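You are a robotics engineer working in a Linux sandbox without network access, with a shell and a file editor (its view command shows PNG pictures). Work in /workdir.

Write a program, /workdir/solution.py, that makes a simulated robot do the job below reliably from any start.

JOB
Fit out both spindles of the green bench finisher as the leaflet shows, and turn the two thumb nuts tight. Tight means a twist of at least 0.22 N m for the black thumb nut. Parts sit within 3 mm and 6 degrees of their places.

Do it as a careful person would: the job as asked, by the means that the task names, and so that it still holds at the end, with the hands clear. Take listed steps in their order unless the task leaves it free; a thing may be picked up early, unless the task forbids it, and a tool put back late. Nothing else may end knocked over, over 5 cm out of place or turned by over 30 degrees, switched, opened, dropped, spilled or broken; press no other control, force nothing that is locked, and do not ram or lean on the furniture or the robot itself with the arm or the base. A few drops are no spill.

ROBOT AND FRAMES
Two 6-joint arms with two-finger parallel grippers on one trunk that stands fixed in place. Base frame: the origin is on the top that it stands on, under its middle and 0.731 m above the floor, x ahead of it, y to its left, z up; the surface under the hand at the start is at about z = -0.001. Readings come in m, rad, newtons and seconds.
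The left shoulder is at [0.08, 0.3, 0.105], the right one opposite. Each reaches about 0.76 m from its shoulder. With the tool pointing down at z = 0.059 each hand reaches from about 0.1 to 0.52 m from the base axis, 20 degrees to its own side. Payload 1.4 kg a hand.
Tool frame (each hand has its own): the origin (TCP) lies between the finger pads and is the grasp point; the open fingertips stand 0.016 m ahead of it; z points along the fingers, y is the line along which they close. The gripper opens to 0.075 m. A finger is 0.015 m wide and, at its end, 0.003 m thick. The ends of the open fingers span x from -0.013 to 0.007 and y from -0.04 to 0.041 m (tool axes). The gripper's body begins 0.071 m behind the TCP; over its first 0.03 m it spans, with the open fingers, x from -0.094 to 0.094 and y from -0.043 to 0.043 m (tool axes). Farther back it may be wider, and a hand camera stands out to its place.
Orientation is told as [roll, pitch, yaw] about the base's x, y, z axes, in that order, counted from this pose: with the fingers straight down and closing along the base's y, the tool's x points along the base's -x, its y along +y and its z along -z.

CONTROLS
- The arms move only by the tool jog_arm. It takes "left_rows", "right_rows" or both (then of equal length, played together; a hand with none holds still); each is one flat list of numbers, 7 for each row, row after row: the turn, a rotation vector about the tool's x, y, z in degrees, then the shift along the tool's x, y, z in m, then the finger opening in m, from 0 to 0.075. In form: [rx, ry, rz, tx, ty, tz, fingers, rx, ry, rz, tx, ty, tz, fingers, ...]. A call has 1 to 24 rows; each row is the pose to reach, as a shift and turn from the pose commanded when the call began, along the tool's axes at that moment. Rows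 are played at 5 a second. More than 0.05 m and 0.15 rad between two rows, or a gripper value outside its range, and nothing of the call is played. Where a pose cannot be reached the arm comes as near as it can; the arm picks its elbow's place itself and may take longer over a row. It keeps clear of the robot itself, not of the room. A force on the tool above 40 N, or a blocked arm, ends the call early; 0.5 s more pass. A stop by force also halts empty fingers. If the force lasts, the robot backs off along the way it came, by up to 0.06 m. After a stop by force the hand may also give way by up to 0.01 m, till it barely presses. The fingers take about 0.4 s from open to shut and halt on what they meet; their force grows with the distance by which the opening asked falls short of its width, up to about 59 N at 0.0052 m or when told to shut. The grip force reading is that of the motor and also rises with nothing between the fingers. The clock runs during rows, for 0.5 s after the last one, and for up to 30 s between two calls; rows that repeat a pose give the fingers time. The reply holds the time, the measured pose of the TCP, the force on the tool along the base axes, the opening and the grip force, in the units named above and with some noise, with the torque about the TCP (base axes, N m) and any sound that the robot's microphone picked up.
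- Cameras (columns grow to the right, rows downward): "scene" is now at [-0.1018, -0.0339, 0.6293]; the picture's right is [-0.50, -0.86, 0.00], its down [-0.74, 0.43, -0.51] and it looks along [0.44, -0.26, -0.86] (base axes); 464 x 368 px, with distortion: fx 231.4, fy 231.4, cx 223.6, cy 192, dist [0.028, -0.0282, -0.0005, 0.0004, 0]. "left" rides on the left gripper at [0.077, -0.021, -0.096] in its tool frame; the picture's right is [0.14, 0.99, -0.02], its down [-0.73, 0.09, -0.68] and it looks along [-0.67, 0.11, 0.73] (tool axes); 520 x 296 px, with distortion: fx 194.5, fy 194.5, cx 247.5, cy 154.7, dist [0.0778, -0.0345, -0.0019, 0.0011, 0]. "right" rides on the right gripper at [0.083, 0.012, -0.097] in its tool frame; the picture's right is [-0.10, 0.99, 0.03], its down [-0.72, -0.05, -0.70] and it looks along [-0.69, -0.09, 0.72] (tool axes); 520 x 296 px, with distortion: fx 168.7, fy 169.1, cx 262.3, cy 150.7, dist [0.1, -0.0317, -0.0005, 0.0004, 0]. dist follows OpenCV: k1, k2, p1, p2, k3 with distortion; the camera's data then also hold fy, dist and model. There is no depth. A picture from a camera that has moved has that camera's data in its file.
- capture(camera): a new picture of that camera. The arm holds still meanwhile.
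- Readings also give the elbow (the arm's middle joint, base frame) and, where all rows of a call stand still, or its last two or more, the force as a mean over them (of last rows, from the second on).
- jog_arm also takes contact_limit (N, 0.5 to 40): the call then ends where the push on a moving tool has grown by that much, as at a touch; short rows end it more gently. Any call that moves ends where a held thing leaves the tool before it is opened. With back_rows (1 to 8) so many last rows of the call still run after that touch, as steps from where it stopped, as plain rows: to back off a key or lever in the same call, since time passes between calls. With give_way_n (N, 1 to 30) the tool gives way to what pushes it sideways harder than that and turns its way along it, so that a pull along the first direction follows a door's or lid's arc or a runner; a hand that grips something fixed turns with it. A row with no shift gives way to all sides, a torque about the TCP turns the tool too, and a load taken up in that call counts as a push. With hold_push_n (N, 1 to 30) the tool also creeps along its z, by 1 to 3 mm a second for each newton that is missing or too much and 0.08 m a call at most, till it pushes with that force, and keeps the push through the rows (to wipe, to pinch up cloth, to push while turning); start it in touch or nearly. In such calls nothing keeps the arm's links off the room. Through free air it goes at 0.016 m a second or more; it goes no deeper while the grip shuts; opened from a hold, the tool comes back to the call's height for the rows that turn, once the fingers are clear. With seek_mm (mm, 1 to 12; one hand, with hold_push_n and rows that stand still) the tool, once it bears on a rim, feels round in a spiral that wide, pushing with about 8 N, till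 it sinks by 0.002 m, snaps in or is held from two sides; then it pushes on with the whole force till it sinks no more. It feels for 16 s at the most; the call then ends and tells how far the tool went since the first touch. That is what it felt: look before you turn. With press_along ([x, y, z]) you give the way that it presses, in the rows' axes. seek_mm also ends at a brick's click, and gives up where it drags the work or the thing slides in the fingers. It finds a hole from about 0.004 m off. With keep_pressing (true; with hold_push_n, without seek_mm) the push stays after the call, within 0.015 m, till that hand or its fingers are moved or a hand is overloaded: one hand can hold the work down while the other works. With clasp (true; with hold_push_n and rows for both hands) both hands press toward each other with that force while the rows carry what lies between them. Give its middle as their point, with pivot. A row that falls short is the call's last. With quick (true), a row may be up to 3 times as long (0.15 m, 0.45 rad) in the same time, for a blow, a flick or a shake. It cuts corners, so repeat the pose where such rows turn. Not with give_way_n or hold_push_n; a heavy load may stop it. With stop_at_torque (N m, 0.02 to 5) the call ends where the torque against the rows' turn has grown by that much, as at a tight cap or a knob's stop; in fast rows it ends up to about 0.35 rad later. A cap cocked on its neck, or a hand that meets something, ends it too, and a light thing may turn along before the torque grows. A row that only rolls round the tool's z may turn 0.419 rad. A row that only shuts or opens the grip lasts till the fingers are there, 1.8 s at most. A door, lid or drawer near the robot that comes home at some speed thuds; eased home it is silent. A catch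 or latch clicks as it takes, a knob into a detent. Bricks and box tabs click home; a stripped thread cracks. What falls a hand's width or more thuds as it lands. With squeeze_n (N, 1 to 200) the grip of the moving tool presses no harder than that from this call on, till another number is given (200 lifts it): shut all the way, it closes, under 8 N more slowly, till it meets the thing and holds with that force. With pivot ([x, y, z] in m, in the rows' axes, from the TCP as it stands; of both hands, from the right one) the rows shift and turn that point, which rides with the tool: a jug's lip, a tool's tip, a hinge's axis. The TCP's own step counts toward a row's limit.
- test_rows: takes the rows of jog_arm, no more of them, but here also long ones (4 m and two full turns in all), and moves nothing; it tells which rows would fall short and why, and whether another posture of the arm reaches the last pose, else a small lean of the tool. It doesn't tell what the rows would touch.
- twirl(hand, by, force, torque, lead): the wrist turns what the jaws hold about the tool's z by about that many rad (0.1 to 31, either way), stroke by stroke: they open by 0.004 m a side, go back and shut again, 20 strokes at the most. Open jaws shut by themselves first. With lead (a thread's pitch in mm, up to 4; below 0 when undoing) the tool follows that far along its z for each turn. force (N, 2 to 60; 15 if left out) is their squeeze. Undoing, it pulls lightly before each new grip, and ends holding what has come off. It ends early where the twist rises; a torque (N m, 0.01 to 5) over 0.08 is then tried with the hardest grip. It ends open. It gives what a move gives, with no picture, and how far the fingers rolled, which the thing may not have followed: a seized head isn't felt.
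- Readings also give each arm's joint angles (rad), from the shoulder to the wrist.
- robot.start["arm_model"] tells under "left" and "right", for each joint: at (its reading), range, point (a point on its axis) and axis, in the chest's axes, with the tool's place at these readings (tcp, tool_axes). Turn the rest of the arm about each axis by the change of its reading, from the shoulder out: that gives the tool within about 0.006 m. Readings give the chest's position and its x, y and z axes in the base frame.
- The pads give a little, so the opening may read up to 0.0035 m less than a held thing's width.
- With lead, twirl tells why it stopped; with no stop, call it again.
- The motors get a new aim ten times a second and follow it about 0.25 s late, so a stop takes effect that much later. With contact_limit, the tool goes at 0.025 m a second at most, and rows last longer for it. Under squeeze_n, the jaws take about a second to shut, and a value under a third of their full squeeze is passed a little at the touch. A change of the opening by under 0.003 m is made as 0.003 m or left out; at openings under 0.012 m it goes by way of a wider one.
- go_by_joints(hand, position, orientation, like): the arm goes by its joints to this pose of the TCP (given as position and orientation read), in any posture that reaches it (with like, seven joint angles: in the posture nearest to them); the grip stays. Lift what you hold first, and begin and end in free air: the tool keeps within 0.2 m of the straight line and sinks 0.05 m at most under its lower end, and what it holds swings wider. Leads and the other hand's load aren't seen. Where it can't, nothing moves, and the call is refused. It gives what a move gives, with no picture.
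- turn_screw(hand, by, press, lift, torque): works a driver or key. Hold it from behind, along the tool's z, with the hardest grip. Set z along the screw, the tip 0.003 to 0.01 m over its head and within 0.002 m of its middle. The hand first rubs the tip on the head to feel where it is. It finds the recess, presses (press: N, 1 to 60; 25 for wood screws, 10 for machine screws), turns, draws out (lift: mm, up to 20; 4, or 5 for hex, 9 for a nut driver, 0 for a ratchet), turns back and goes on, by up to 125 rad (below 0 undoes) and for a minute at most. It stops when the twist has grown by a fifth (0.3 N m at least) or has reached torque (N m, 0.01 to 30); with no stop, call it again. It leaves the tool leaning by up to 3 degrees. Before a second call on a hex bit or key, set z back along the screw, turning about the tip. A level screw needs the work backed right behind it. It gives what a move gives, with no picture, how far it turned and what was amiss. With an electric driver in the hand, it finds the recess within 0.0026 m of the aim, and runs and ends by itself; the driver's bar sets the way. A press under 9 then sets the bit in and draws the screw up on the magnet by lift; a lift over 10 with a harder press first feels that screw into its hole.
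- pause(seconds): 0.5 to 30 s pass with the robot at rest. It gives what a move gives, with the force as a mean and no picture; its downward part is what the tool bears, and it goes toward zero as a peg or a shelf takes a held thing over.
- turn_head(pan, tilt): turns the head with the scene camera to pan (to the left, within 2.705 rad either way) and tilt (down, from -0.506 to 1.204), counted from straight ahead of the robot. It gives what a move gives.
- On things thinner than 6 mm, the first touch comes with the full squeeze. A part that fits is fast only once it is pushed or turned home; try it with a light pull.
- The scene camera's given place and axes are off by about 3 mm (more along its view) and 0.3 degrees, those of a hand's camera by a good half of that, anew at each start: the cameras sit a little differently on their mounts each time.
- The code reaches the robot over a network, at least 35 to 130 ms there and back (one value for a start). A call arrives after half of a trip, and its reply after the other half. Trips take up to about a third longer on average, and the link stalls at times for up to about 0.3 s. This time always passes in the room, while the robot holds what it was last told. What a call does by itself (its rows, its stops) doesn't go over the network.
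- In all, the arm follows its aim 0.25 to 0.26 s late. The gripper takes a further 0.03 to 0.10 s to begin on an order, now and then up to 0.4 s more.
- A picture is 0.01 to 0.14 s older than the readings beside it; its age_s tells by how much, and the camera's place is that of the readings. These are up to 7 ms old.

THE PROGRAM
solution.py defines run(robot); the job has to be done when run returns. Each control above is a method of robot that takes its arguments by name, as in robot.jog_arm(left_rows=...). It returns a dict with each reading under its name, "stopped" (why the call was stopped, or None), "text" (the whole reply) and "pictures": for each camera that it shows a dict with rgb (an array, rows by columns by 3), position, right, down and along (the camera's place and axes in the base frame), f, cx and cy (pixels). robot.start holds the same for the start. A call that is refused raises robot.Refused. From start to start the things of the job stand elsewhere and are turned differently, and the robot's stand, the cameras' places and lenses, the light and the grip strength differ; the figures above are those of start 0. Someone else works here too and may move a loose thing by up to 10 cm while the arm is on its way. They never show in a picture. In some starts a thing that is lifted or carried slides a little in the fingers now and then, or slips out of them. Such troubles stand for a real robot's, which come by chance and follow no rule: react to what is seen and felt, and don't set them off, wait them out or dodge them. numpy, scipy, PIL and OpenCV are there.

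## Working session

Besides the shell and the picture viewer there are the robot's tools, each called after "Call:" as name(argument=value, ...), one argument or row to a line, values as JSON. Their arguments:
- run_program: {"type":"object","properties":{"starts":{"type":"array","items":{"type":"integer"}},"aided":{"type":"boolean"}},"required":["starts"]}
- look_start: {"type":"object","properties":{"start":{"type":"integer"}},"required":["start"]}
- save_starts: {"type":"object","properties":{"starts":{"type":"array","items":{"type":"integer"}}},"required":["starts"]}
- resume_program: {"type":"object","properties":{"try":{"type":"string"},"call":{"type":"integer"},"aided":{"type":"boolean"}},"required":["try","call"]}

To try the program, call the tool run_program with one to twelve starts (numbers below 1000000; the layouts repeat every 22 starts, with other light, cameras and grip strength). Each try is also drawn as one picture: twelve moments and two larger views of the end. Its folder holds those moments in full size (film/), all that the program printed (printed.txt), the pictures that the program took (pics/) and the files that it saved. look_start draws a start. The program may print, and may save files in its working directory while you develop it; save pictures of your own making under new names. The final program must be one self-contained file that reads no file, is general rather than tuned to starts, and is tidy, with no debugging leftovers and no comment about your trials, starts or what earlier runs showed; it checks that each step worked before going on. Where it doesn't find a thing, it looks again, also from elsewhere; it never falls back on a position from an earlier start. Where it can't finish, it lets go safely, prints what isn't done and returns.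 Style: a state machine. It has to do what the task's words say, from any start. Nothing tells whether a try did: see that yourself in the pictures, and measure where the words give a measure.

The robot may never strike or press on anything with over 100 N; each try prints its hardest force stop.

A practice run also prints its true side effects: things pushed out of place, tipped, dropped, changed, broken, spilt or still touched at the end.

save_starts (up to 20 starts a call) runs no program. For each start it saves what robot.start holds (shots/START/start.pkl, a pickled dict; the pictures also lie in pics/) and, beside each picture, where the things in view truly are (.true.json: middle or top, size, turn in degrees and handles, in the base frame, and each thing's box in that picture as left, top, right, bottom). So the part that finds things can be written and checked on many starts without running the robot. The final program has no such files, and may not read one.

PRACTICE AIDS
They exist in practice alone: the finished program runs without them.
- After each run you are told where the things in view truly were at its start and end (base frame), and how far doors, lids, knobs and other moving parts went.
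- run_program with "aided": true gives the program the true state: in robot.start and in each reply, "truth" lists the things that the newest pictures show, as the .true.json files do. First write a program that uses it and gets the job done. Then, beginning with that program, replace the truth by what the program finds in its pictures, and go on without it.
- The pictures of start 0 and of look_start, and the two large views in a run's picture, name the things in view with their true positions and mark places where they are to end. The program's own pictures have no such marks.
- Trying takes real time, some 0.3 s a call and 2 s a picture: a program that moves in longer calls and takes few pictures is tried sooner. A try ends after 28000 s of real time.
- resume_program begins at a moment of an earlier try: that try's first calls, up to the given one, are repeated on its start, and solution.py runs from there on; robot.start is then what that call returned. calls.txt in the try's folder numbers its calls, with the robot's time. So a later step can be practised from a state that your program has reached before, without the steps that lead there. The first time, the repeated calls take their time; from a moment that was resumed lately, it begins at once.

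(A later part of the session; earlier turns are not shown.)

```bash
cd /workdir && cat src/e_job.py
```

```text
# ---------------------------------------------------------------- planning grasps

# `way` points from the part to where the hand comes from; `room` is the least gap to other things on that way.
# A `direct` grasp takes the part to its spindle, any other to a better place on the table.
Grasp = namedtuple("Grasp", "merit room arm part lean turn way opening direct", defaults=[False])
APPROACH = np.array([0.0, 0.012, 0.025, 0.04, 0.055, 0.07])
ALL_LEANS = np.arange(-0.65, 0.91, 0.05)


def pinch(lean):
    """The point between the fingertips, in tool axes, through which a held part's axis runs."""
    return np.multiply.outer(lean, [0.006, 0.0, 0.0]) + [0.0005, 0.0, 0.012]


def pinch_depth(kind, scale):
    """How far under a part's top the fingertips hold it."""
    return min(kind.wall * scale - 0.0058, 0.5 * kind.wall * scale)


class Strategist:
    """Decides which part to take, how to hold it, and where to leave it on the way."""

    def __init__(self, bench, arms, planner):
        self.bench, self.arms, self.planner = bench, arms, planner
        self.fitter = arms["right"]
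        self.tried = []

    def grasp_path(self, grasp, top, distances):
        """Joint angles at these distances along the grasp's way from a part whose top lies at `top`."""
        point = top - UP * pinch_depth(grasp.part.kind, self.bench.scale)
        return grasp.arm.reach(pinch(grasp.lean), point + np.multiply.outer(distances, grasp.way), grasp.turn)

    def plan_grasp(self, arm, part, leans, obstacles=None, roll=0.0):
        """The best grasp of a part with one of these leans, with the wrist rolled near to `roll` if there is a choice."""
        obstacles = obstacles or self.planner.obstacles(arm, [part])
        heading, lean, slant = lattice(np.arange(0, 2 * np.pi, 0.07), leans, [0, 1]).reshape(-1, 3).T
        turn, top = attitude(heading, lean), self.bench.top(part)
        way = np.where(slant[:, None], -turn[..., 2], UP)
        opening = min(WIDE, 2 * part.kind.grip * self.bench.scale + 0.013)
        q = self.grasp_path(Grasp(0, 0, arm, part, lean, turn, way, opening), top, APPROACH)
        cost = 0.0004 * (np.abs(q[0, :, 4]) + np.abs(q[0, :, 5] - roll)) + 0.006 * np.abs(lean - lean.clip(-0.4, 0.5))
        for tried in self.tried:
            if tried.part is part and tried.arm is arm:
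                cost += 0.006 * np.exp(-np.sum((turn - tried.turn) ** 2, axis=(1, 2)) / 0.3)
        good = np.flatnonzero(((arm.chain.slack(q) > 0.05) & (q[..., ELBOW] > 0.2)).all(axis=0) & (lean > slant - 0.7))
        if not len(good):
            return Grasp(-1.0, -1.0, arm, part, *[None] * 4)
        room = self.planner.clearance(arm, q[0, good], obstacles, opening)
        good = good[np.argsort(cost[good] - np.minimum(room, 0.02))[:60]]
        room = self.planner.clearance(arm, q[:, good].reshape(-1, 6), obstacles, opening).reshape(len(q), -1)
        least = room.min(axis=0)
        merit = np.minimum(least, 0.008) + 0.2 * np.minimum(least, 0.02) + 0.05 * room.mean(axis=0) - cost[good]
        best = good[merit.argmax()]
        return Grasp(merit.max(), least[merit.argmax()], arm, part, lean[best], turn[best], way[best], opening)

    def plan_shift(self, part, depth=2):
        """The grasp with which to move a part to a better place, or first another part that is in its way."""
        grasp = self.plan_grasp(self.fitter, part, ALL_LEANS)
        if grasp.room < 0.005 or grasp.lean > 0.72:
            grasp = max(grasp, self.plan_grasp(self.arms["left"], part, ALL_LEANS), key=lambda g: g.merit)
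        if grasp.room > 0.005 or not depth:
            return grasp
        arm, bench, planner = grasp.arm, self.bench, self.planner
        free = self.plan_grasp(arm, part, ALL_LEANS, planner.obstacles(arm, bench.parts))
        if free.room < grasp.room + 0.001:
            return grasp
        path = self.grasp_path(free, bench.top(part), APPROACH)
        blocker = min((other for other in bench.loose() if other is not part), key=lambda other: planner.clearance(
            arm, path, bench.shape(other.kind, bench.top(other)), free.opening).min())
        return max(grasp, self.plan_shift(blocker, depth - 1), key=lambda g: g.merit)

    def plan_fetch(self, parts, side):
        """The grasp that takes one of these like parts straight to a spindle, or else a shift that prepares for it."""
        lean, roll = self.carrying_pose(parts[0].kind, side)
        grasp = max((self.plan_grasp(self.fitter, part, [lean], roll=roll) for part in parts), key=lambda g: g.merit)
        if grasp.room > 0.005 and grasp.merit > 0.002:
            return grasp._replace(direct=True)
        return max(map(self.plan_shift, parts), key=lambda g: g.merit)

    def hemmed_in(self):
        """The parts behind the finisher that are harder to get at once the spindles are full."""
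        bench, arm, found = self.bench, self.fitter, []
        now = self.planner.obstacles(arm, bench.parts)
        later = now + [post for side in (0, 1) for post in bench.stack(side, [k for k, s in STEPS if s == side])]
        for part in bench.loose():
            if part.pose[0] > bench.finisher.pose[0]:
                room = self.plan_grasp(arm, part, ALL_LEANS[::2], later).room
                if room < 0.006 and self.plan_grasp(arm, part, ALL_LEANS[::2], now).room > room + 0.001:
                    found.append(part)
        return found

    def free_spot(self, arm, kind, lean):
        """The grasp with which this arm can leave its load where the fitting arm can take it for a spindle."""
        bench = self.bench
        places = lattice(np.arange(0.12, 0.46, 0.015), np.arange(-0.62, 0.16, 0.015), [bench.table]).reshape(-1, 3)
        room = np.min([obstacle.distance(places) for obstacle in self.planner.obstacles(self.fitter)], axis=0) - kind.radius
        room = np.minimum(room, bench.rack.distance(places) - 0.09)
        merit = np.minimum(room, 0.05) - 0.02 * norm(places - arm.pose()[0], axis=1)
        merit -= 0.3 * np.maximum(np.abs(norm((places - self.fitter.chain.base)[:, :2], axis=1) - 0.3) - 0.1, 0)
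        carrying = min(self.carrying_pose(kind, side)[0] for side in {side for wanted, side in STEPS if wanted == kind})
        spots = []
        for place in places[np.argsort(-merit + (room < 0.012))[:60:3]]:
            part = Part(place)
            part.vote([(kind, place, 2.0)])
            grasp = self.plan_grasp(arm, part, [lean])
            spots.append((min(grasp.room, self.plan_grasp(self.fitter, part, [carrying]).room - 0.004), grasp))
            if spots[-1][0] > 0.006:
                break
        grasp = max(spots, key=lambda spot: spot[0])[1]
        if grasp.room < -0.005:
            raise Trouble(f"there is no free place for the {kind.name}")
        return grasp

    def work_heights(self, kind, side):
        """The highest, middle and lowest height of the fingertips over the spindle's tip while they put a part on."""
        bench = self.bench
        below = kind.height * bench.scale - pinch_depth(kind, bench.scale)
        return np.linspace(HOVER + below, max(bench.seat(side)[2] - bench.spindle(side)[2] + below, -0.12), 3)

    def spindle_turn(self, kind, side, lean):
        """The tool's best axes for putting a part on a spindle, their margin, and the wrist's roll."""
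        arm, planner = self.fitter, self.planner
        turns = attitude(np.arange(0, 2 * np.pi, 0.05), lean)
        q = arm.reach(pinch(lean), self.bench.spindle(side) + UP * self.work_heights(kind, side)[:, None, None], turns)
        slack = arm.chain.slack(q).min(axis=0)
        good = slack >= min(slack.max(), 0.03)
        room = planner.clearance(arm, q[:, good].reshape(-1, 6), planner.obstacles(arm, but_side=side), WIDE)
        margin = np.minimum(8 * room.reshape(3, -1).min(axis=0), slack[good])
        return turns[good][margin.argmax()], margin.max(), q[0, good][margin.argmax(), 5]

    def carrying_pose(self, kind, side):
        """The least backward lean at which the wrist can lift a part over a spindle, and the wrist's roll there."""
        for lean in np.arange(-0.38, -0.66, -0.03):
            _, margin, roll = self.spindle_turn(kind, side, lean)
            if margin > 0.06:
                break
        return lean, roll


# ---------------------------------------------------------------- the job

# Views for the survey, in the terms of Chain.posture, with the azimuth counted from the finisher's.
TOURS = {"right": ((-0.5, 0.22, 0.25, -2.5, -0.65), (0.2, 0.21, 0.24, -2.5, -0.65), (0.9, 0.25, 0.25, -2.4, -0.6),
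                   (0.65, 0.42, 0.25, -2.2, -0.6), (0.15, 0.41, 0.265, -2.2, -0.65), (-0.25, 0.41, 0.265, -2.2, -0.65),
                   (0.0, 0.2, 0.22, 0.0, 0.35), (0.7, 0.3, 0.15, 1.2, 0.1), (0.6, 0.42, 0.25, 2.2, -0.6),
                   (-0.1, 0.4, 0.265, 2.2, -0.65), (-0.55, 0.41, 0.25, 2.2, -0.6), (-0.7, 0.24, 0.2, 2.3, -0.5)),
         "left": ((-0.1, 0.3, 0.25, 2.3, -0.6), (0.2, 0.4, 0.25, 2.2, -0.6), (0.1, 0.36, 0.17, 0.0, 0.2),
                  (-0.1, 0.36, 0.25, -2.3, -0.6), (0.35, 0.42, 0.25, -2.2, -0.6))}

SEARCHED = lattice(np.arange(0.02, 0.69, 0.025), np.arange(-0.74, 0.3, 0.025), [0.01]).reshape(-1, 3)

HOVER = 0.014
NUT_LEAN, NUT_PITCH = 0.55, 0.002
TIGHT = 0.42  # N m beyond the joints' friction: nearly twice what is asked, as the reading is rough


class Job:
    """The state machine: each state is a method that returns the next state, or None at the end."""

    def __init__(self, robot):
        self.robot = robot
        self.arms = {hand: Arm(robot, hand) for hand in ("right", "left")}
        self.arm = self.arms["right"]
        self.bench = Bench({"scene": Mast(), **{hand: arm.rig for hand, arm in self.arms.items()}})
        self.planner = Planner(self.bench, self.arms)
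        self.strategist = Strategist(self.bench, self.arms, self.planner)
        self.grasp = self.turn = self.tip = self.viewpoint = self.slack_nut = None
        self.to_shift, self.way_out, self.spindle_errors = [], [], defaultdict(list)
        self.felt_on = self.nut_started = False
        self.suspicion = np.ones(len(SEARCHED))
        self.nut_height = 0.012
        self.searches = self.troubles = self.picks = 0

    def run(self):
        state = self.prepare
        while state:
            try:
                state = state()
            except (Trouble, self.robot.Refused) as trouble:
                state = self.react(state, trouble)

    @property
    def steps_left(self):
        return STEPS[sum(map(len, self.bench.stacks)):]

    # -------- looking round

    def look(self, camera):
        view = View(camera, self.robot.capture(camera=camera)["pictures"][camera])
        view.state = self.bench.rigs[camera].state(view, self.arm.sense)
        self.bench.place(view)
        for arm in self.arms.values():
            position, turn = arm.pose()
            for cloud in gripper_clouds(arm.width):
                view.cover(position + cloud @ turn.T)
            if camera == "scene":
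                joints = arm.chain.skeleton(arm.q)[0]
                for ends in zip(joints, joints[1:]):
                    view.cover(np.linspace(*ends, 8)[:, None] + 0.035 * lattice(*[[-1, 1]] * 3).reshape(-1, 3))
        return view

    def prepare(self):
        """Draws both hands back, clear of all that may stand on the table, and finds the finisher."""
        bench = self.bench
        for arm in self.arms.values():
            arm.lift(0.25)
            arm.follow(np.linspace(arm.q, arm.rest, 10))
        for pan in (-0.45, -0.1, -0.8):
            self.robot.turn_head(pan=pan, tilt=0.95)
            bench.views.append(self.look("scene"))
            if bench.find_finisher():
                break
        else:
            raise Trouble("the finisher is not in sight")
        behind_arm = self.arm.chain.base[1] + 0.06 - bench.finisher.pose[1]
        if behind_arm > 0:
            for azimuth, height, lean in ((-1.3, 0.26, 0.5), (-1.45, 0.12, 0.0)):
                self.arm.follow(np.linspace(self.arm.q, self.arm.chain.posture([azimuth, 0.17, height, 0, lean, 0]), 10))
                bench.views.append(self.look("scene"))
            bench.find_finisher()
        for view in bench.views:
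            bench.absorb(view)
        bench.find_surroundings()
        return self.survey

    def survey(self):
        """Looks at the bench from all round, which also tells the errors of the arm's readings."""
        arm, bench, planner = self.arm, self.bench, self.planner
        for azimuth, distance, *rest in TOURS[arm.hand]:
            options = arm.chain.posture([[0.8 * arm.azimuth(bench.finisher.pose) + azimuth + 0.06 * k,
                                          distance - 0.008 * k, *rest, 0] for k in range(7)])
            good = (planner.clearance(arm, options, planner.obstacles(arm)) > 0.027) & (arm.chain.slack(options) > 0.03)
            if good.any():
                planner.travel(arm, options[good.argmax()])
                bench.absorb(self.look(arm.hand), doubt=0.07)
        if arm is self.strategist.fitter:
            bench.find_finisher()
            bench.find_surroundings()
            bench.review()
            bench.find_surroundings()
            self.to_shift = self.strategist.hemmed_in()
        arm.surveyed = True
        return self.choose

    def lose(self, place):
        """Lets the search for a missing part begin round the place where it was last."""
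        self.suspicion = 0.01 + np.exp(-(norm((SEARCHED - place)[:, :2], axis=1) / 0.11) ** 2)
        self.searches = 0

    def search(self):
        """Looks from where the most is seen of the places at which a missing part may lie."""
        self.searches += 1
        if self.searches > 20:
            return self.give_up(f"no {self.steps_left[0][0].name} is to be found")
        self.change_arm(self.strategist.fitter)
        arm, bench, planner = self.arm, self.bench, self.planner
        places = lattice(np.arange(-1.4, 1.5, 0.15), [0.2, 0.28, 0.36, 0.42, 0.48]).reshape(-1, 2)
        options = arm.chain.posture([[*place, height, way * heading, lean, 0] for place in places for way in (-1, 1)
                                     for height, heading, lean in ((0.26, 2.2, -0.65), (0.16, 2.2, -0.4), (0.14, 1.4, -0.1))])
        options = options[arm.chain.slack(options) > 0.04]
        options = options[planner.clearance(arm, options, planner.obstacles(arm), WIDE) > 0.02]
        arm.grip(WIDE)
        view, sights = self.look(arm.hand), []
        for q in options:
            view.position, view.axes = arm.rig.camera(np.array([q, 0 * q]), arm.rig.errors)
            rays = unit(view.position - SEARCHED)
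            lines = SEARCHED + rays * np.arange(0, 0.2, 0.015)[:, None, None]
            hidden = np.min([box.distance(lines) for box in (bench.body(), bench.leaflet, bench.rack)], axis=(0, 1)) < 0.008
            sights.append(view.shows(SEARCHED[:, None] + 0.025 * spokes(4)).all(axis=1) * ~hidden * rays[:, 2] ** 3)
        best = np.argmax(sights @ self.suspicion)
< truncated lines 271-338 >
...][2] > arm.pose()[0][2]]
        if rest:
            arm.follow(rest)

    def pick(self):
        grasp, arm, part, kind = self.grasp, self.arm, self.grasp.part, self.grasp.part.kind

        def at(distances):
            return self.strategist.grasp_path(grasp, top, distances)

        self.picks += 1
        if self.picks > 60:
            return self.give_up("the parts keep getting away")
        top = self.bench.top(part)
        self.strategist.tried.append(grasp)
        self.planner.travel(arm, at(APPROACH[-1]), min(WIDE, grasp.opening + 2 * max(grasp.room, 0)))
        top = self.spot(part)
        room = self.planner.clearance(arm, at(APPROACH), self.planner.obstacles(arm, [part]), grasp.opening).min()
        if part.kind != kind or room < min(grasp.room, 0.005) - 0.007:
            return self.choose
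        self.way_out, near = at(APPROACH), kind.wall + 0.01
        arm.follow(at(np.linspace(APPROACH[-1], near, 5)), grasp.opening)
        arm.settle(at(near))
        arm.follow(at(np.linspace(near, 0.0, 5)))
        arm.settle(at(0.0), tries=2)
        arm.grip(0.0, squeeze_n=12 if kind == MOP else 18 if kind in SOFT else 35)
        position, turn = arm.pose()
        arm.load = Load(kind, (top - position) @ turn * [1, 0, 1], unit(UP @ turn * [1, 0, 1]))
        DEBUG("  grip", arm.width * 1e3, 2 * kind.grip * self.bench.scale * 1e3, (position - arm.rig.pose(at(0.0))[0]) * 1e3)
        part.present = False
        self.check_grip()
        self.back_out()
        self.check_grip()
        return self.carry if grasp.direct else self.set_down

    def set_down(self):
        arm = self.arm
        grasp = self.strategist.free_spot(arm, arm.load.kind, arm.load.lean)

        def at(distances):
            return arm.reach(arm.load.top, self.bench.top(grasp.part) + np.multiply.outer(distances, grasp.way), grasp.turn)

        self.planner.travel(arm, at(APPROACH[-1]))
        self.check_grip()
        self.way_out = at(APPROACH)
        arm.follow(at([0.055, 0.04, 0.028, 0.018, 0.01, 0.005, 0.001]))
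        arm.settle(at(0.001), tries=2)
        self.check_grip()
        self.let_go()
        self.bench.parts.append(grasp.part)
        self.back_out()
        return self.choose

    # -------- putting a part on its spindle

    def inspect_load(self):
        """Measures where the held part lies in the hand, which holds it level."""
        arm = self.arm
        view, (position, turn) = self.look(arm.hand), arm.pose()
        view.free[:] = 1
        top, score = find_close(view, arm.place_of(arm.load.top), arm.load.kind, self.bench.scale, 0.01,
                                np.arange(-0.01, 0.0061, 0.002))
        DEBUG("  load", score, arm.load.top * 1e3, (top - position) @ turn * 1e3, overlay(self, view, top, [(top, arm.load.kind.face * self.bench.scale)], arm.load.kind.name, 45, 2))
        if score > 0.3:
            arm.load = arm.load._replace(top=(top - position) @ turn)

    def mouth(self):
        """The lower end of the held part's hole, in tool axes."""
        load = self.arm.load
        return load.top - load.axis * load.kind.height * self.bench.scale

    def over_tip(self, heights):
        return self.arm.reach(self.mouth(), self.tip + np.multiply.outer(heights, UP), self.turn)

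    def depth(self):
        return self.tip[2] - self.arm.place_of(self.mouth())[2]

    def lower(self, depth, pace):
        """Lowers the held part along the spindle; tells whether it followed."""
        self.arm.follow(self.over_tip(-np.r_[self.depth():depth:pace, depth]))
        self.check_grip()
        return self.depth() > depth - 0.007

    def held_sideways(self):
        """Whether the spindle keeps the held part from following the hand to the sides."""
        arm, gone = self.arm, []
        middle, turn = arm.place_of(self.mouth()) + UP * 0.001, arm.pose()[1]
        for way in spokes(3):
            arm.follow(arm.reach(self.mouth(), middle + np.outer([0.004, 0.008], way), turn))
            gone.append((arm.place_of(self.mouth()) - middle) @ way)
        arm.follow([arm.reach(self.mouth(), middle, turn)])
        DEBUG("   sideways", np.array(gone) * 1e3)
        return np.mean(gone) < 0.0045

    def carry(self):
        arm, (kind, side) = self.arm, self.steps_left[0]
        self.turn, _, roll = self.strategist.spindle_turn(kind, side, arm.load.lean)
        errors = self.spindle_errors[side, roll > 0][-3:]
        self.tip = self.bench.spindle(side) + np.sum(errors, axis=0) / (len(errors) + 0.5)
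        self.viewpoint, self.felt_on = self.over_tip(HOVER), False
        self.planner.travel(arm, self.viewpoint)
        self.check_grip()
        return self.thread

    def thread(self):
        """Dips the part onto the spindle's tip, each time where the hole most likely is, until it goes on."""
        arm, (kind, side) = self.arm, self.steps_left[0]
        places = self.tip + lattice(*[np.arange(-0.009, 0.0091, 0.0002)] * 2, [0.0])
        odds = (1 + (norm(places - self.tip, axis=2) / 0.0025) ** 2) ** -2.5
        touches = []
        for attempt in range(45):
            if attempt % 5 == 0:
                self.inspect_load()
            target = places.reshape(-1, 3)[ndimage.gaussian_filter(odds, 3).argmax()].copy()
            if touches:
                target[2] = np.median(touches[-5:])
            else:
                arm.settle(self.over_tip(0.007))
            arm.take_aim(self.mouth(), target)
            self.tip = np.array([*arm.place_of(self.mouth(), arm.landing(self.mouth(), target[2]))[:2], self.tip[2]])
            self.way_out = self.over_tip(np.r_[-0.16:HOVER:0.015, HOVER])
            arm.dip(self.mouth(), target[2] - 0.008)
            self.check_grip()
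            reached = arm.place_of(self.mouth())
            DEBUG("   try", *((p - self.bench.spindle(side)) * 1e3 for p in (target, self.tip, reached)), (arm.aim - arm.q)[1] * 1e3, TRUE(self, kind))
            if reached[2] < target[2] - 0.0035 and (self.held_sideways() if kind == NUT else self.lower(0.019, 0.003)):
                self.felt_on = True
                return self.slide_down
            for missed in (self.tip, reached):
                odds *= 1 - 0.65 * np.exp(-(norm((places - missed)[..., :2], axis=2) / 0.0011) ** 4)
            touches.append(reached[2])
            arm.dip(self.mouth(), reached[2] + 0.007)
        raise Trouble(f"the {kind.name} does not go onto its spindle")

    def slide_down(self):
        """Takes the part down to its seat. Where it binds, the hand tilts it this way and that, or lets it slide alone."""
        kind, side = self.steps_left[0]
        deepest = self.depth() + 0.005 if kind == NUT else np.ptp(self.strategist.work_heights(kind, side)) - HOVER
        tilts = [Rotation.from_rotvec(way * 0.07 * unit(self.turn[:, axis] * [1, 1, 0])).as_matrix() @ self.turn
                 for axis in (1, 0) for way in (1, -1)]
        while tilts:
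            depth = min(deepest, self.depth() + 0.03)
            if not self.lower(depth, 0.005 if depth < 0.05 else 0.01) and self.depth() < depth - 0.012:
                DEBUG("   stuck", depth * 1e3, self.depth() * 1e3, TRUE(self, kind))
                self.turn = tilts.pop(0)
            elif depth == deepest:
                break
        self.let_go()
        self.back_out()
        return self.verify

    def verify(self):
        """Looks down the spindle. Two signs of three tell that the part is on it: its feel, its outline, its colour."""
        bench, (kind, side) = self.bench, self.steps_left[0]
        self.planner.travel(self.arm, self.viewpoint)
        view = self.look(self.arm.hand)
        bench.note_table_tone(view)
        top = bench.spindle(side) + UP * 0.011 if kind == NUT else bench.seat(side) + UP * kind.height * bench.scale
        seen, score = find_close(view, top, kind, bench.scale, 0.006, [0.0])
        misfit = min(tone_misfit(face_tone(view, seen, kind, bench.scale) + [shade, 0, 0], kind.top) for shade in (0, 0.25))
        DEBUG("   on", score, misfit, (seen - top) * 1e3, keep('on', view, side, list(bench.stacks[side]), self.tip, top, bench.scale))
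        if sum([self.felt_on, score > 0.33, misfit < 3]) < 2:
            self.lose(top)
            raise Trouble(f"the {kind.name} is not on its spindle")
        if score > 0.45:
            self.spindle_errors[side, self.viewpoint[5] > 0].append(seen - top)
        bench.stacks[side].append(kind)
        if kind == NUT:
            self.slack_nut, self.nut_height, self.nut_started = side, 0.012, False
        return self.choose

    # -------- turning a nut tight

    def at_nut(self, headings, heights=0.0):
        """Joint angles with the fingertips round the slack nut's knob, the hand turned about the spindle."""
        arm, bench = self.arm, self.bench
        knob = bench.seat(self.slack_nut) + UP * (self.nut_height - NUT.height * bench.scale)
        return arm.reach(pinch(NUT_LEAN), knob + np.multiply.outer(heights, UP), attitude(arm.azimuth(knob) + headings, NUT_LEAN))

    def widest_stroke(self):
        """The headings, in the order of a tightening stroke, through which the hand can turn about the nut."""
        arm, planner, headings = self.arm, self.planner, np.linspace(1.2, -1.2, 19)
        q = self.at_nut(headings)
        room = planner.clearance(arm, q, planner.obstacles(arm, but_side=self.slack_nut), 0.05)
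        runs, count = ndimage.label((arm.chain.slack(q) > 0.07) & (room > 0.008))
        if not count:
            raise Trouble("no room to turn the thumb nut")
        return headings[runs == 1 + np.bincount(runs)[1:].argmax()]

    def grip_nut(self, squeeze):
        """Shuts the fingers on the nut's knob; if they meet the wider flange under it, the next grip is set higher."""
        self.arm.grip(0.0, squeeze_n=squeeze)
        excess = self.arm.width - 2 * NUT.grip * self.bench.scale
        if abs(excess) > 0.0055:
            if excess < -0.015 and not self.nut_started:
                self.lose(self.bench.spindle(self.slack_nut))
                self.bench.stacks[self.slack_nut].pop()
                self.slack_nut = None
            raise Trouble("the thumb nut is not between the fingers")
        self.nut_started = True
        if excess > 0.001:
            self.nut_height = min(self.nut_height + 0.002, 0.018)

    def run_nut_down(self):
        """Turns the nut stroke by stroke, in a grip that slips long before the thread could strip, till it is seated."""
        arm, stroke = self.arm, self.widest_stroke()
        opening, middle = 2 * NUT.grip * self.bench.scale + 0.014, np.median(stroke)
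        self.planner.travel(arm, self.at_nut(middle, 0.04), opening)
        self.way_out = self.at_nut(middle, [0.01, 0.025, 0.04])
        arm.follow([*self.at_nut(middle, [0.03, 0.02, 0.01]), *self.at_nut(stroke[stroke >= middle][::-1])])
        twists = []
        for _ in range(int(75 / np.ptp(stroke))):
            arm.settle(self.at_nut(stroke[0]), 0.003)
            self.grip_nut(18)
            path = self.at_nut(stroke, (stroke - stroke[0]) * NUT_PITCH / (2 * np.pi))
            aims, width = arm.leading(path), arm.width
            stopped = arm.play(aims[:3]) or arm.play(aims[2:], stop_at_torque=0.2) or arm.width < width - 0.003
            twists.append(arm.twist)
            DEBUG("   stroke", arm.twist * 100, arm.width * 1e3, TRUE(self, NUT), stopped or None)
            arm.grip(opening)
            if stopped or twists[-1] > min(np.median(twists) + 0.13, 0.35):
                arm.renew_aim()
                here = stroke[norm(path - arm.q, axis=1).argmin()]
                arm.follow(self.at_nut(np.linspace(here, min(middle + 0.5, stroke[0]), 12)))
                return self.tighten
            arm.follow(self.at_nut(stroke[::-1]))
        raise Trouble("the thumb nut does not come to its seat")

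    def tighten(self):
        """Turns the seated nut on in small steps, in a hard grip, until the twist is well above what is asked."""
        arm, stroke = self.arm, self.widest_stroke()
        opening, heading = arm.opening, min(np.median(stroke) + 0.5, stroke[0])
        idle = []
        for heading in heading - np.array([0.15, 0.2, 0.25]):
            arm.follow(self.at_nut(np.array([heading + 0.025, heading])))
            idle.append(arm.twist)
        self.grip_nut(50)
        lead, tight = arm.aim - self.at_nut(heading), False
        for heading in np.arange(heading - 0.035, max(heading - 0.9, stroke[-1]), -0.035):
            before = arm.twist
            arm.command([self.at_nut(heading) + lead] * 2)
            tight = (before + arm.twist) / 2 - np.mean(idle) > TIGHT
            DEBUG("   tighten", arm.twist * 100, np.mean(idle) * 100, TRUE(self, NUT))
            if tight:
                break
        arm.play([self.at_nut(heading + 0.04) + lead])
        arm.grip(opening)
        self.way_out = self.at_nut(heading, [0.01, 0.025, 0.04])
        if tight:
            self.slack_nut = None
        self.back_out()
        return self.choose

    # -------- the end, and what goes wrong

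    def finish(self):
        self.planner.travel(self.arm, self.arm.rest, WIDE)
        print("Both spindles are fitted out and both thumb nuts are tight.")

    def react(self, state, trouble):
        print(f"Trouble in {state.__name__}: {trouble}")
        self.troubles += 1
        if state == self.leave:
            return None
        if self.troubles > 30 or not self.bench.rack:
            return self.give_up(trouble)
        return self.recover_at_spindle if state in (self.thread, self.slide_down) else self.recover

    def recover(self):
        """Frees the hand, and lets the search begin where a part has left it."""
        arm = self.arm
        if arm.load:
            arm.grip(arm.opening)
            if not self.holds():
                self.lose(arm.pose()[0])
                self.let_go()
        elif arm.opening == 0:
            arm.grip(max(0.05, arm.width + 0.013))
        arm.renew_aim()
        self.back_out()
        return self.set_down if arm.load else self.choose if arm.surveyed else self.survey

    def recover_at_spindle(self):
        """A part that has left the hand over its spindle may have fallen onto it."""
        self.recover()
        return self.set_down if self.arm.load else self.verify

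    def give_up(self, reason):
        undone = [f"the {kind.name} on the {SIDES[side]} spindle" for kind, side in self.steps_left]
        if self.slack_nut is not None:
            undone.insert(0, f"tightening the {SIDES[self.slack_nut]} thumb nut")
        print(f"Stopped, as {reason}. Not done: {', '.join(undone) or 'drawing the hand back'}.")
        return self.leave

    def leave(self):
        """Lays down what the hand holds and draws it back."""
        if self.bench.rack:
            if self.recover() == self.set_down:
                self.set_down()
            self.planner.travel(self.arm, self.arm.rest)


def run(robot):
    Job(robot).run()
```

```bash
cd /workdir && sed -n 268,342p src/e_job.py; cut -c1-220 runs/026_start1029/out.txt | head -120
```

```text
            hidden = np.min([box.distance(lines) for box in (bench.body(), bench.leaflet, bench.rack)], axis=(0, 1)) < 0.008
            sights.append(view.shows(SEARCHED[:, None] + 0.025 * spokes(4)).all(axis=1) * ~hidden * rays[:, 2] ** 3)
        best = np.argmax(sights @ self.suspicion)
        self.suspicion *= 1 - 0.95 * sights[best] ** 0.5
        planner.travel(arm, options[best])
        bench.absorb(self.look(arm.hand))
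        bench.absorb(self.look("scene"))
        return self.choose

    def choose(self):
        if self.slack_nut is not None:
            return self.run_nut_down
        if not self.steps_left:
            return self.finish
        kind, side = self.steps_left[0]
        self.to_shift = [part for part in self.to_shift if part in self.bench.loose()]
        wanted = Counter(other for other, _ in self.steps_left)
        parts = self.bench.loose(kind)[:wanted[kind]]
        if not parts or self.searches < 3 and wanted - Counter(part.kind for part in self.bench.loose()):
            return self.search
        self.grasp = self.strategist.plan_shift(self.to_shift[0]) if self.to_shift else self.strategist.plan_fetch(parts, side)
        DEBUG("plan", self.grasp.part.kind.name, self.grasp.part.pose[:2] * 1e3, self.grasp.arm.hand, self.grasp.lean, self.grasp.room * 1e3)
        if self.grasp.room < -0.01:
            self.grasp.part.present = False
            self.lose(self.bench.top(self.grasp.part))
            raise Trouble(f"the {self.grasp.part.kind.name} is out of reach")
        self.change_arm(self.grasp.arm)
        return self.pick if self.arm.surveyed else self.survey

    def change_arm(self, arm):
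        if arm is not self.arm:
            self.planner.travel(self.arm, self.arm.rest)
            self.arm, arm.aim_known = arm, False

    # -------- picking up and setting down

    def spot(self, part):
        """Takes a picture and tells where the part's top lies as seen from here."""
        bench, view = self.bench, self.look(self.arm.hand)
        misses = part.misses
        if unit(view.position - bench.top(part))[2] > 0.65:
            bench.absorb(view)
        bench.mask(view)
        top = bench.top(part)
        seen, score = find_close(view, top, part.kind, bench.scale, 0.01, [0.0])
        if score > 0.65:
            part.misses = 0
        elif part.misses > misses:
            part.present = False
            self.lose(top)
            raise Trouble(f"the {part.kind.name} is not where it was")
        ray = unit(seen - view.position)
        DEBUG("  spot", score, (seen - top) * 1e3)
        return seen + ray * ((top - seen) @ ray) if score > 0.35 else top

    def holds(self):
        kind = self.arm.load.kind
        return -0.004 < 2 * kind.grip * self.bench.scale - self.arm.width < (0.012 if kind in SOFT else 0.0055)

    def check_grip(self):
        if not self.holds():
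            raise Trouble(f"the {self.arm.load.kind.name} is not in the fingers")

    def let_go(self):
        self.arm.grip(2 * self.arm.load.kind.grip * self.bench.scale + 0.013)
        self.arm.load = None

    def back_out(self):
        """Takes the hand out of a tight place by the way that was planned for it."""
        arm, way_out, self.way_out = self.arm, self.way_out, []
        rest = [q for q in way_out if arm.rig.pose(q)[0][2] > arm.pose()[0][2]]
        if rest:
            arm.follow(rest)

    def pick(self):
@ 37 plan flange [ 450.3 -623.9] right -0.38 21.82
  spot 0.81 [ 0.2 -0.3  0. ]
  grip 37.2 38.34 [1.9 1.4 1.5]
  load 0.57 [0.7 0.  9.9] [-0.2  0.8 11.7]
   try [0. 0. 0.] [0.  0.5 0. ] [ 1.9 -0.6 -7.9] 16.51 ([382, -275, 192], 4, 19.0)
   on 0.69 0.0 [ 1.8 -2.4 -0. ]
@ 66 plan flange [ 137.  -512.4] right -0.41 20.69
  spot 0.87 [0.2 0.2 0. ]
  grip 37.2 38.31 [ 2.5 -1.5  1.2]
  load 0.66 [-3.3 -0.   8.1] [-1.9  1.4  8.7]
   try [0. 0. 0.] [-0.3 -0.2  0. ] [ 2.2 -0.6 -8.7] 15.22 ([393, -421, 192], 3, -138.0)
   on 0.7 0.0 [2.4 0.1 0. ]
@ 103 plan black brush [ 279.2 -272.3] right -0.56 16.3
  spot 0.97 [0. 0. 0.]
  grip 35.1 36.32 [ 1.3 -0.1  0.6]
  load 0.76 [-0.4 -0.   6.5] [-0.4  0.   6.5]
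   try [1.6 0.1 0. ] [ 1.4 -0.1  0. ] [ 2.7 -0.7 -9.2] 16.98 ([395, -423, 204], 4, -178.0)
   on 0.71 0.0 [-0.1  0.5  0. ]
@ 136 plan red drum [272.2 -95.1] right -0.41 22.4
  spot 0.85 [0.2 0.1 0. ]
  grip 49.5 52.47 [-1.4 -0.6 -1.6]
  load 0.78 [ 4.2  0.  -4.7] [ 4.2  0.6 -4.7]
   try [ 1.2 -1.6 -0. ] [-0.5 -0.7 -0. ] [  2.   -0.7 -10.3] 12.95 ([383, -275, 201], 4, -137.0)
   on 0.48 0.0 [ 1.8 -3.  -0. ]
@ 167 plan mop [ 153.3 -627.2] right -0.44 23.69
  spot 0.96 [ 0.5 -0.1 -0. ]
  grip 48.6 54.5 [-0.5  0.9 -3. ]
  load 0.75 [4.2 0.  0.4] [ 0.4 -0.4  5.3]
   try [0.9 0.2 0. ] [0.7 0.3 0. ] [ 1.4 -0.5 -8.2] 24.72 ([395, -422, 203], 4, -22.0)
   on 0.8 0.0 [0.4 0.4 0. ]
@ 202 plan spacer [ 174.  -362.4] right -0.38 23.59
  spot 0.9 [ 0.2  0.2 -0. ]
  grip 23.7 25.23 [-2.3  1.9 -0.9]
  load 0.72 [-1.5  0.   3. ] [-2.2  0.6  2.7]
   try [ 1.4 -2.2 -0. ] [ 1.2 -2.4 -0. ] [ 2.9 -2.3 -9.3] 17.76 ([384, -277, 193], 4, 79.0)
   on 0.37 0.0 [ 1.8 -0.1 -0. ]
@ 231 plan spacer [ 464.8 -234.5] right 0.3 14.14
  spot 0.76 [ 0.2  0.8 -0. ]
  grip 22.5 25.22 [ 0.4 -0.3  0.5]
@ 245 plan spacer [ 300. -155.] right -0.44 21.17
  spot 0.88 [ 0.2 -0.4  0. ]
  grip 23.1 25.22 [ 0.6 -0.9  1.1]
  load 0.74 [-0.1  0.   5.8] [0.9 0.7 6.3]
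   try [0.8 0.3 0. ] [0.1 0.6 0. ] [  2.6  -1.4 -10.1] 14.48 ([394, -421, 192], 4, -39.0)
   on 0.66 0.0 [ 1.8 -0.   0. ]
@ 271 plan yellow drum [170.6 -90.8] right -0.41 29.01
  spot 0.95 [-0.3  0.3  0. ]
  grip 39.6 42.37 [-0.9 -1.6 -0.9]
  load 0.81 [ 3.1  0.  -2.2] [ 3.5 -0.  -2. ]
   try [ 1.4 -2.2 -0. ] [ 1.4 -2.  -0. ] [  2.6  -2.1 -11. ] 12.08 ([384, -276, 198], 5, -50.0)
   on 0.63 0.0 [ 3.6 -4.3  0. ]
@ 293 plan brown brush [ 311.  -565.2] right -0.47 30.0
  spot 0.96 [0. 0. 0.]
  grip 34.8 36.32 [1.1 1.5 0.4]
  load 0.74 [-0.8  0.   5.9] [-0.6  0.8  6. ]
   try [0. 0. 0.] [-0.4  0.5  0. ] [ 2.9 -0.3 -9.5] 14.23 ([396, -420, 203], 3, 151.0)
   on 0.79 0.03 [ 1.1 -0.2  0. ]
@ 321 plan spacer [588.9 -57. ] left 0.85 6.07
@ 331 plan spacer [590.5 -57.1] left 0.85 6.34
  spot 0.68 [ 8.   1.4 -0. ]
  grip 22.5 25.22 [-0.5  0.6 -2. ]
@ 347 plan spacer [330. -65.] right -0.38 10.65
TROUBLE 352 Trouble in pick: the spacer is not where it was
@ 352 plan spacer [378.8 -38.2] right -0.38 11.05
TROUBLE 356 Trouble in pick: the spacer is not where it was
@ 356 plan spacer [405.  -25.3] right -0.38 10.1
  spot 0.9 [0.2 0.2 0. ]
  grip 24.0 25.22 [-1.1 -0.5 -0.3]
  load 0.62 [1.2 0.  4.7] [1.7 1.  4.9]
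   try [ 2.1 -2.8  0. ] [ 1.9 -3.2  0. ] [  2.4  -2.3 -10.8] 18.06 ([383, -277, 191], 4, -4.0)
   on 0.59 0.0 [ 2.4 -4.2 -0. ]
@ 376 plan brass disc [ 183.5 -250.2] right -0.38 23.22
  spot 0.92 [-0.5 -0.5  0. ]
  grip 42.6 43.37 [-0.5 -0.6 -0.3]
  load 0.75 [ 0.8 -0.   4. ] [-0.4  1.1  3.6]
   try [ 2.2 -3.3 -0. ] [ 1.6 -3.6 -0. ] [ 3.2 -3.  -1.4] 34.45 ([384, -278, 202], 3, -102.0)
   try [ 1.8 -2.3 -1.4] [ 1.7 -1.9 -0. ] [  1.5  -2.3 -13.1] 10.31 ([383, -277, 190], 6, -101.0)
   on 0.6 0.0 [ 2.8 -4.8  0. ]
@ 421 plan flange [421.7 -77. ] right -0.38 5.12
  spot 0.71 [-0.3 -0.3  0. ]
  grip 37.2 38.32 [-0.5 -0.   0.5]
  load 0.66 [-0.4  0.   8.4] [-0.   0.2  8.6]
   try [ 2.5 -3.8  0. ] [ 2.1 -3.7  0. ] [ 3.5 -3.2 -9.8] 16.12 ([383, -277, 189], 4, 46.0)
   on 0.49 0.0 [ 2.3 -5.   0. ]
@ 443 plan flange [ 464.3 -352.2] right 0.15 8.58
  spot 0.37 [-0.8  0.8 -0. ]
  grip 36.9 38.31 [-0.1  0.3 -0.1]
@ 463 plan flange [ 255. -350.] right -0.38 21.82
  spot 0.76 [ 0.2 -0.3  0. ]
  grip 36.6 38.31 [ 1.1 -1.3  0.4]
  load 0.6 [-2.   0.   7.7] [-0.   0.5  8.5]
   try [ 0.7 -0.2  0. ] [-1.2 -0.1  0. ] [  2.9  -0.4 -11.5] 13.94 ([395, -421, 188], 4, -84.0)
   on 0.75 0.01 [ 1.2 -0.6  0. ]
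@ 499 plan thumb nut [ 385.5 -150. ] right -0.38 25.09
  spot 0.7 [-0.2 -0.1 -0. ]
  grip 33.0 34.27 [-1.  -0.7 -1.3]
  load 0.65 [ 2.6 -0.   2.5] [2.3 0.7 2.4]
   try [ 2.1 -4.   0. ] [ 1.9 -3.8  0. ] [ 2.6 -4.9 -1.6] 41.21 ([383, -278, 203], 3, 11.0)
   try [ 2.9 -3.2 -1.6] [ 2.5 -3.   0. ] [ 2.9 -2.9 -2.4] 44.59 ([383, -277, 202], 5, 11.0)
   try [ 0.9 -4.6 -2. ] [ 0.3 -4.9  0. ] [ 2.5 -6.1 -1.9] 43.85 ([383, -281, 203], 4, 10.0)
   try [ 0.9 -3.4 -1.9] [ 1.2 -3.2  0. ] [ 1.7 -2.9 -7.7] 32.2 ([382, -277, 197], 5, 11.0)
   sideways [0.3 1.3 0.7]
   on 0.76 0.21 [ 2.  -3.3  0. ]
@ 546    stroke 11.0 33.3 ([382, -277, 195], 0, -109.0)
   stroke 9.0 33.3 ([382, -277, 195], 0, 131.0)
   stroke 14.0 33.3 ([382, -277, 194], 0, 9.0)
   stroke 9.0 33.6 ([382, -277, 194], 0, -112.0)
   stroke 10.0 33.6 ([382, -277, 193], 0, 126.0)
   stroke 11.0 33.6 ([382, -277, 193], 0, 4.0)
   stroke 10.0 33.6 ([382, -277, 192], 0, -118.0)
   stroke 7.0 33.3 ([382, -277, 192], 0, 118.0)
   stroke 14.0 33.0 ([382, -277, 191], 0, -6.0)
   stroke 15.0 32.7 ([382, -277, 191], 0, -129.0)
   stroke 11.0 32.7 ([382, -277, 190], 0, 109.0)
   stroke 12.0 32.7 ([382, -277, 190], 0, -12.0)
   stroke 10.0 33.0 ([382, -277, 189], 0, -135.0)
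   stroke 10.0 32.7 ([382, -277, 189], 0, 105.0)
   stroke 10.0 32.7 ([382, -277, 188], 0, -15.0)
   stroke 12.0 32.7 ([382, -277, 188], 0, -135.0)
   stroke 12.0 32.7 ([382, -277, 187], 0, 106.0)
```

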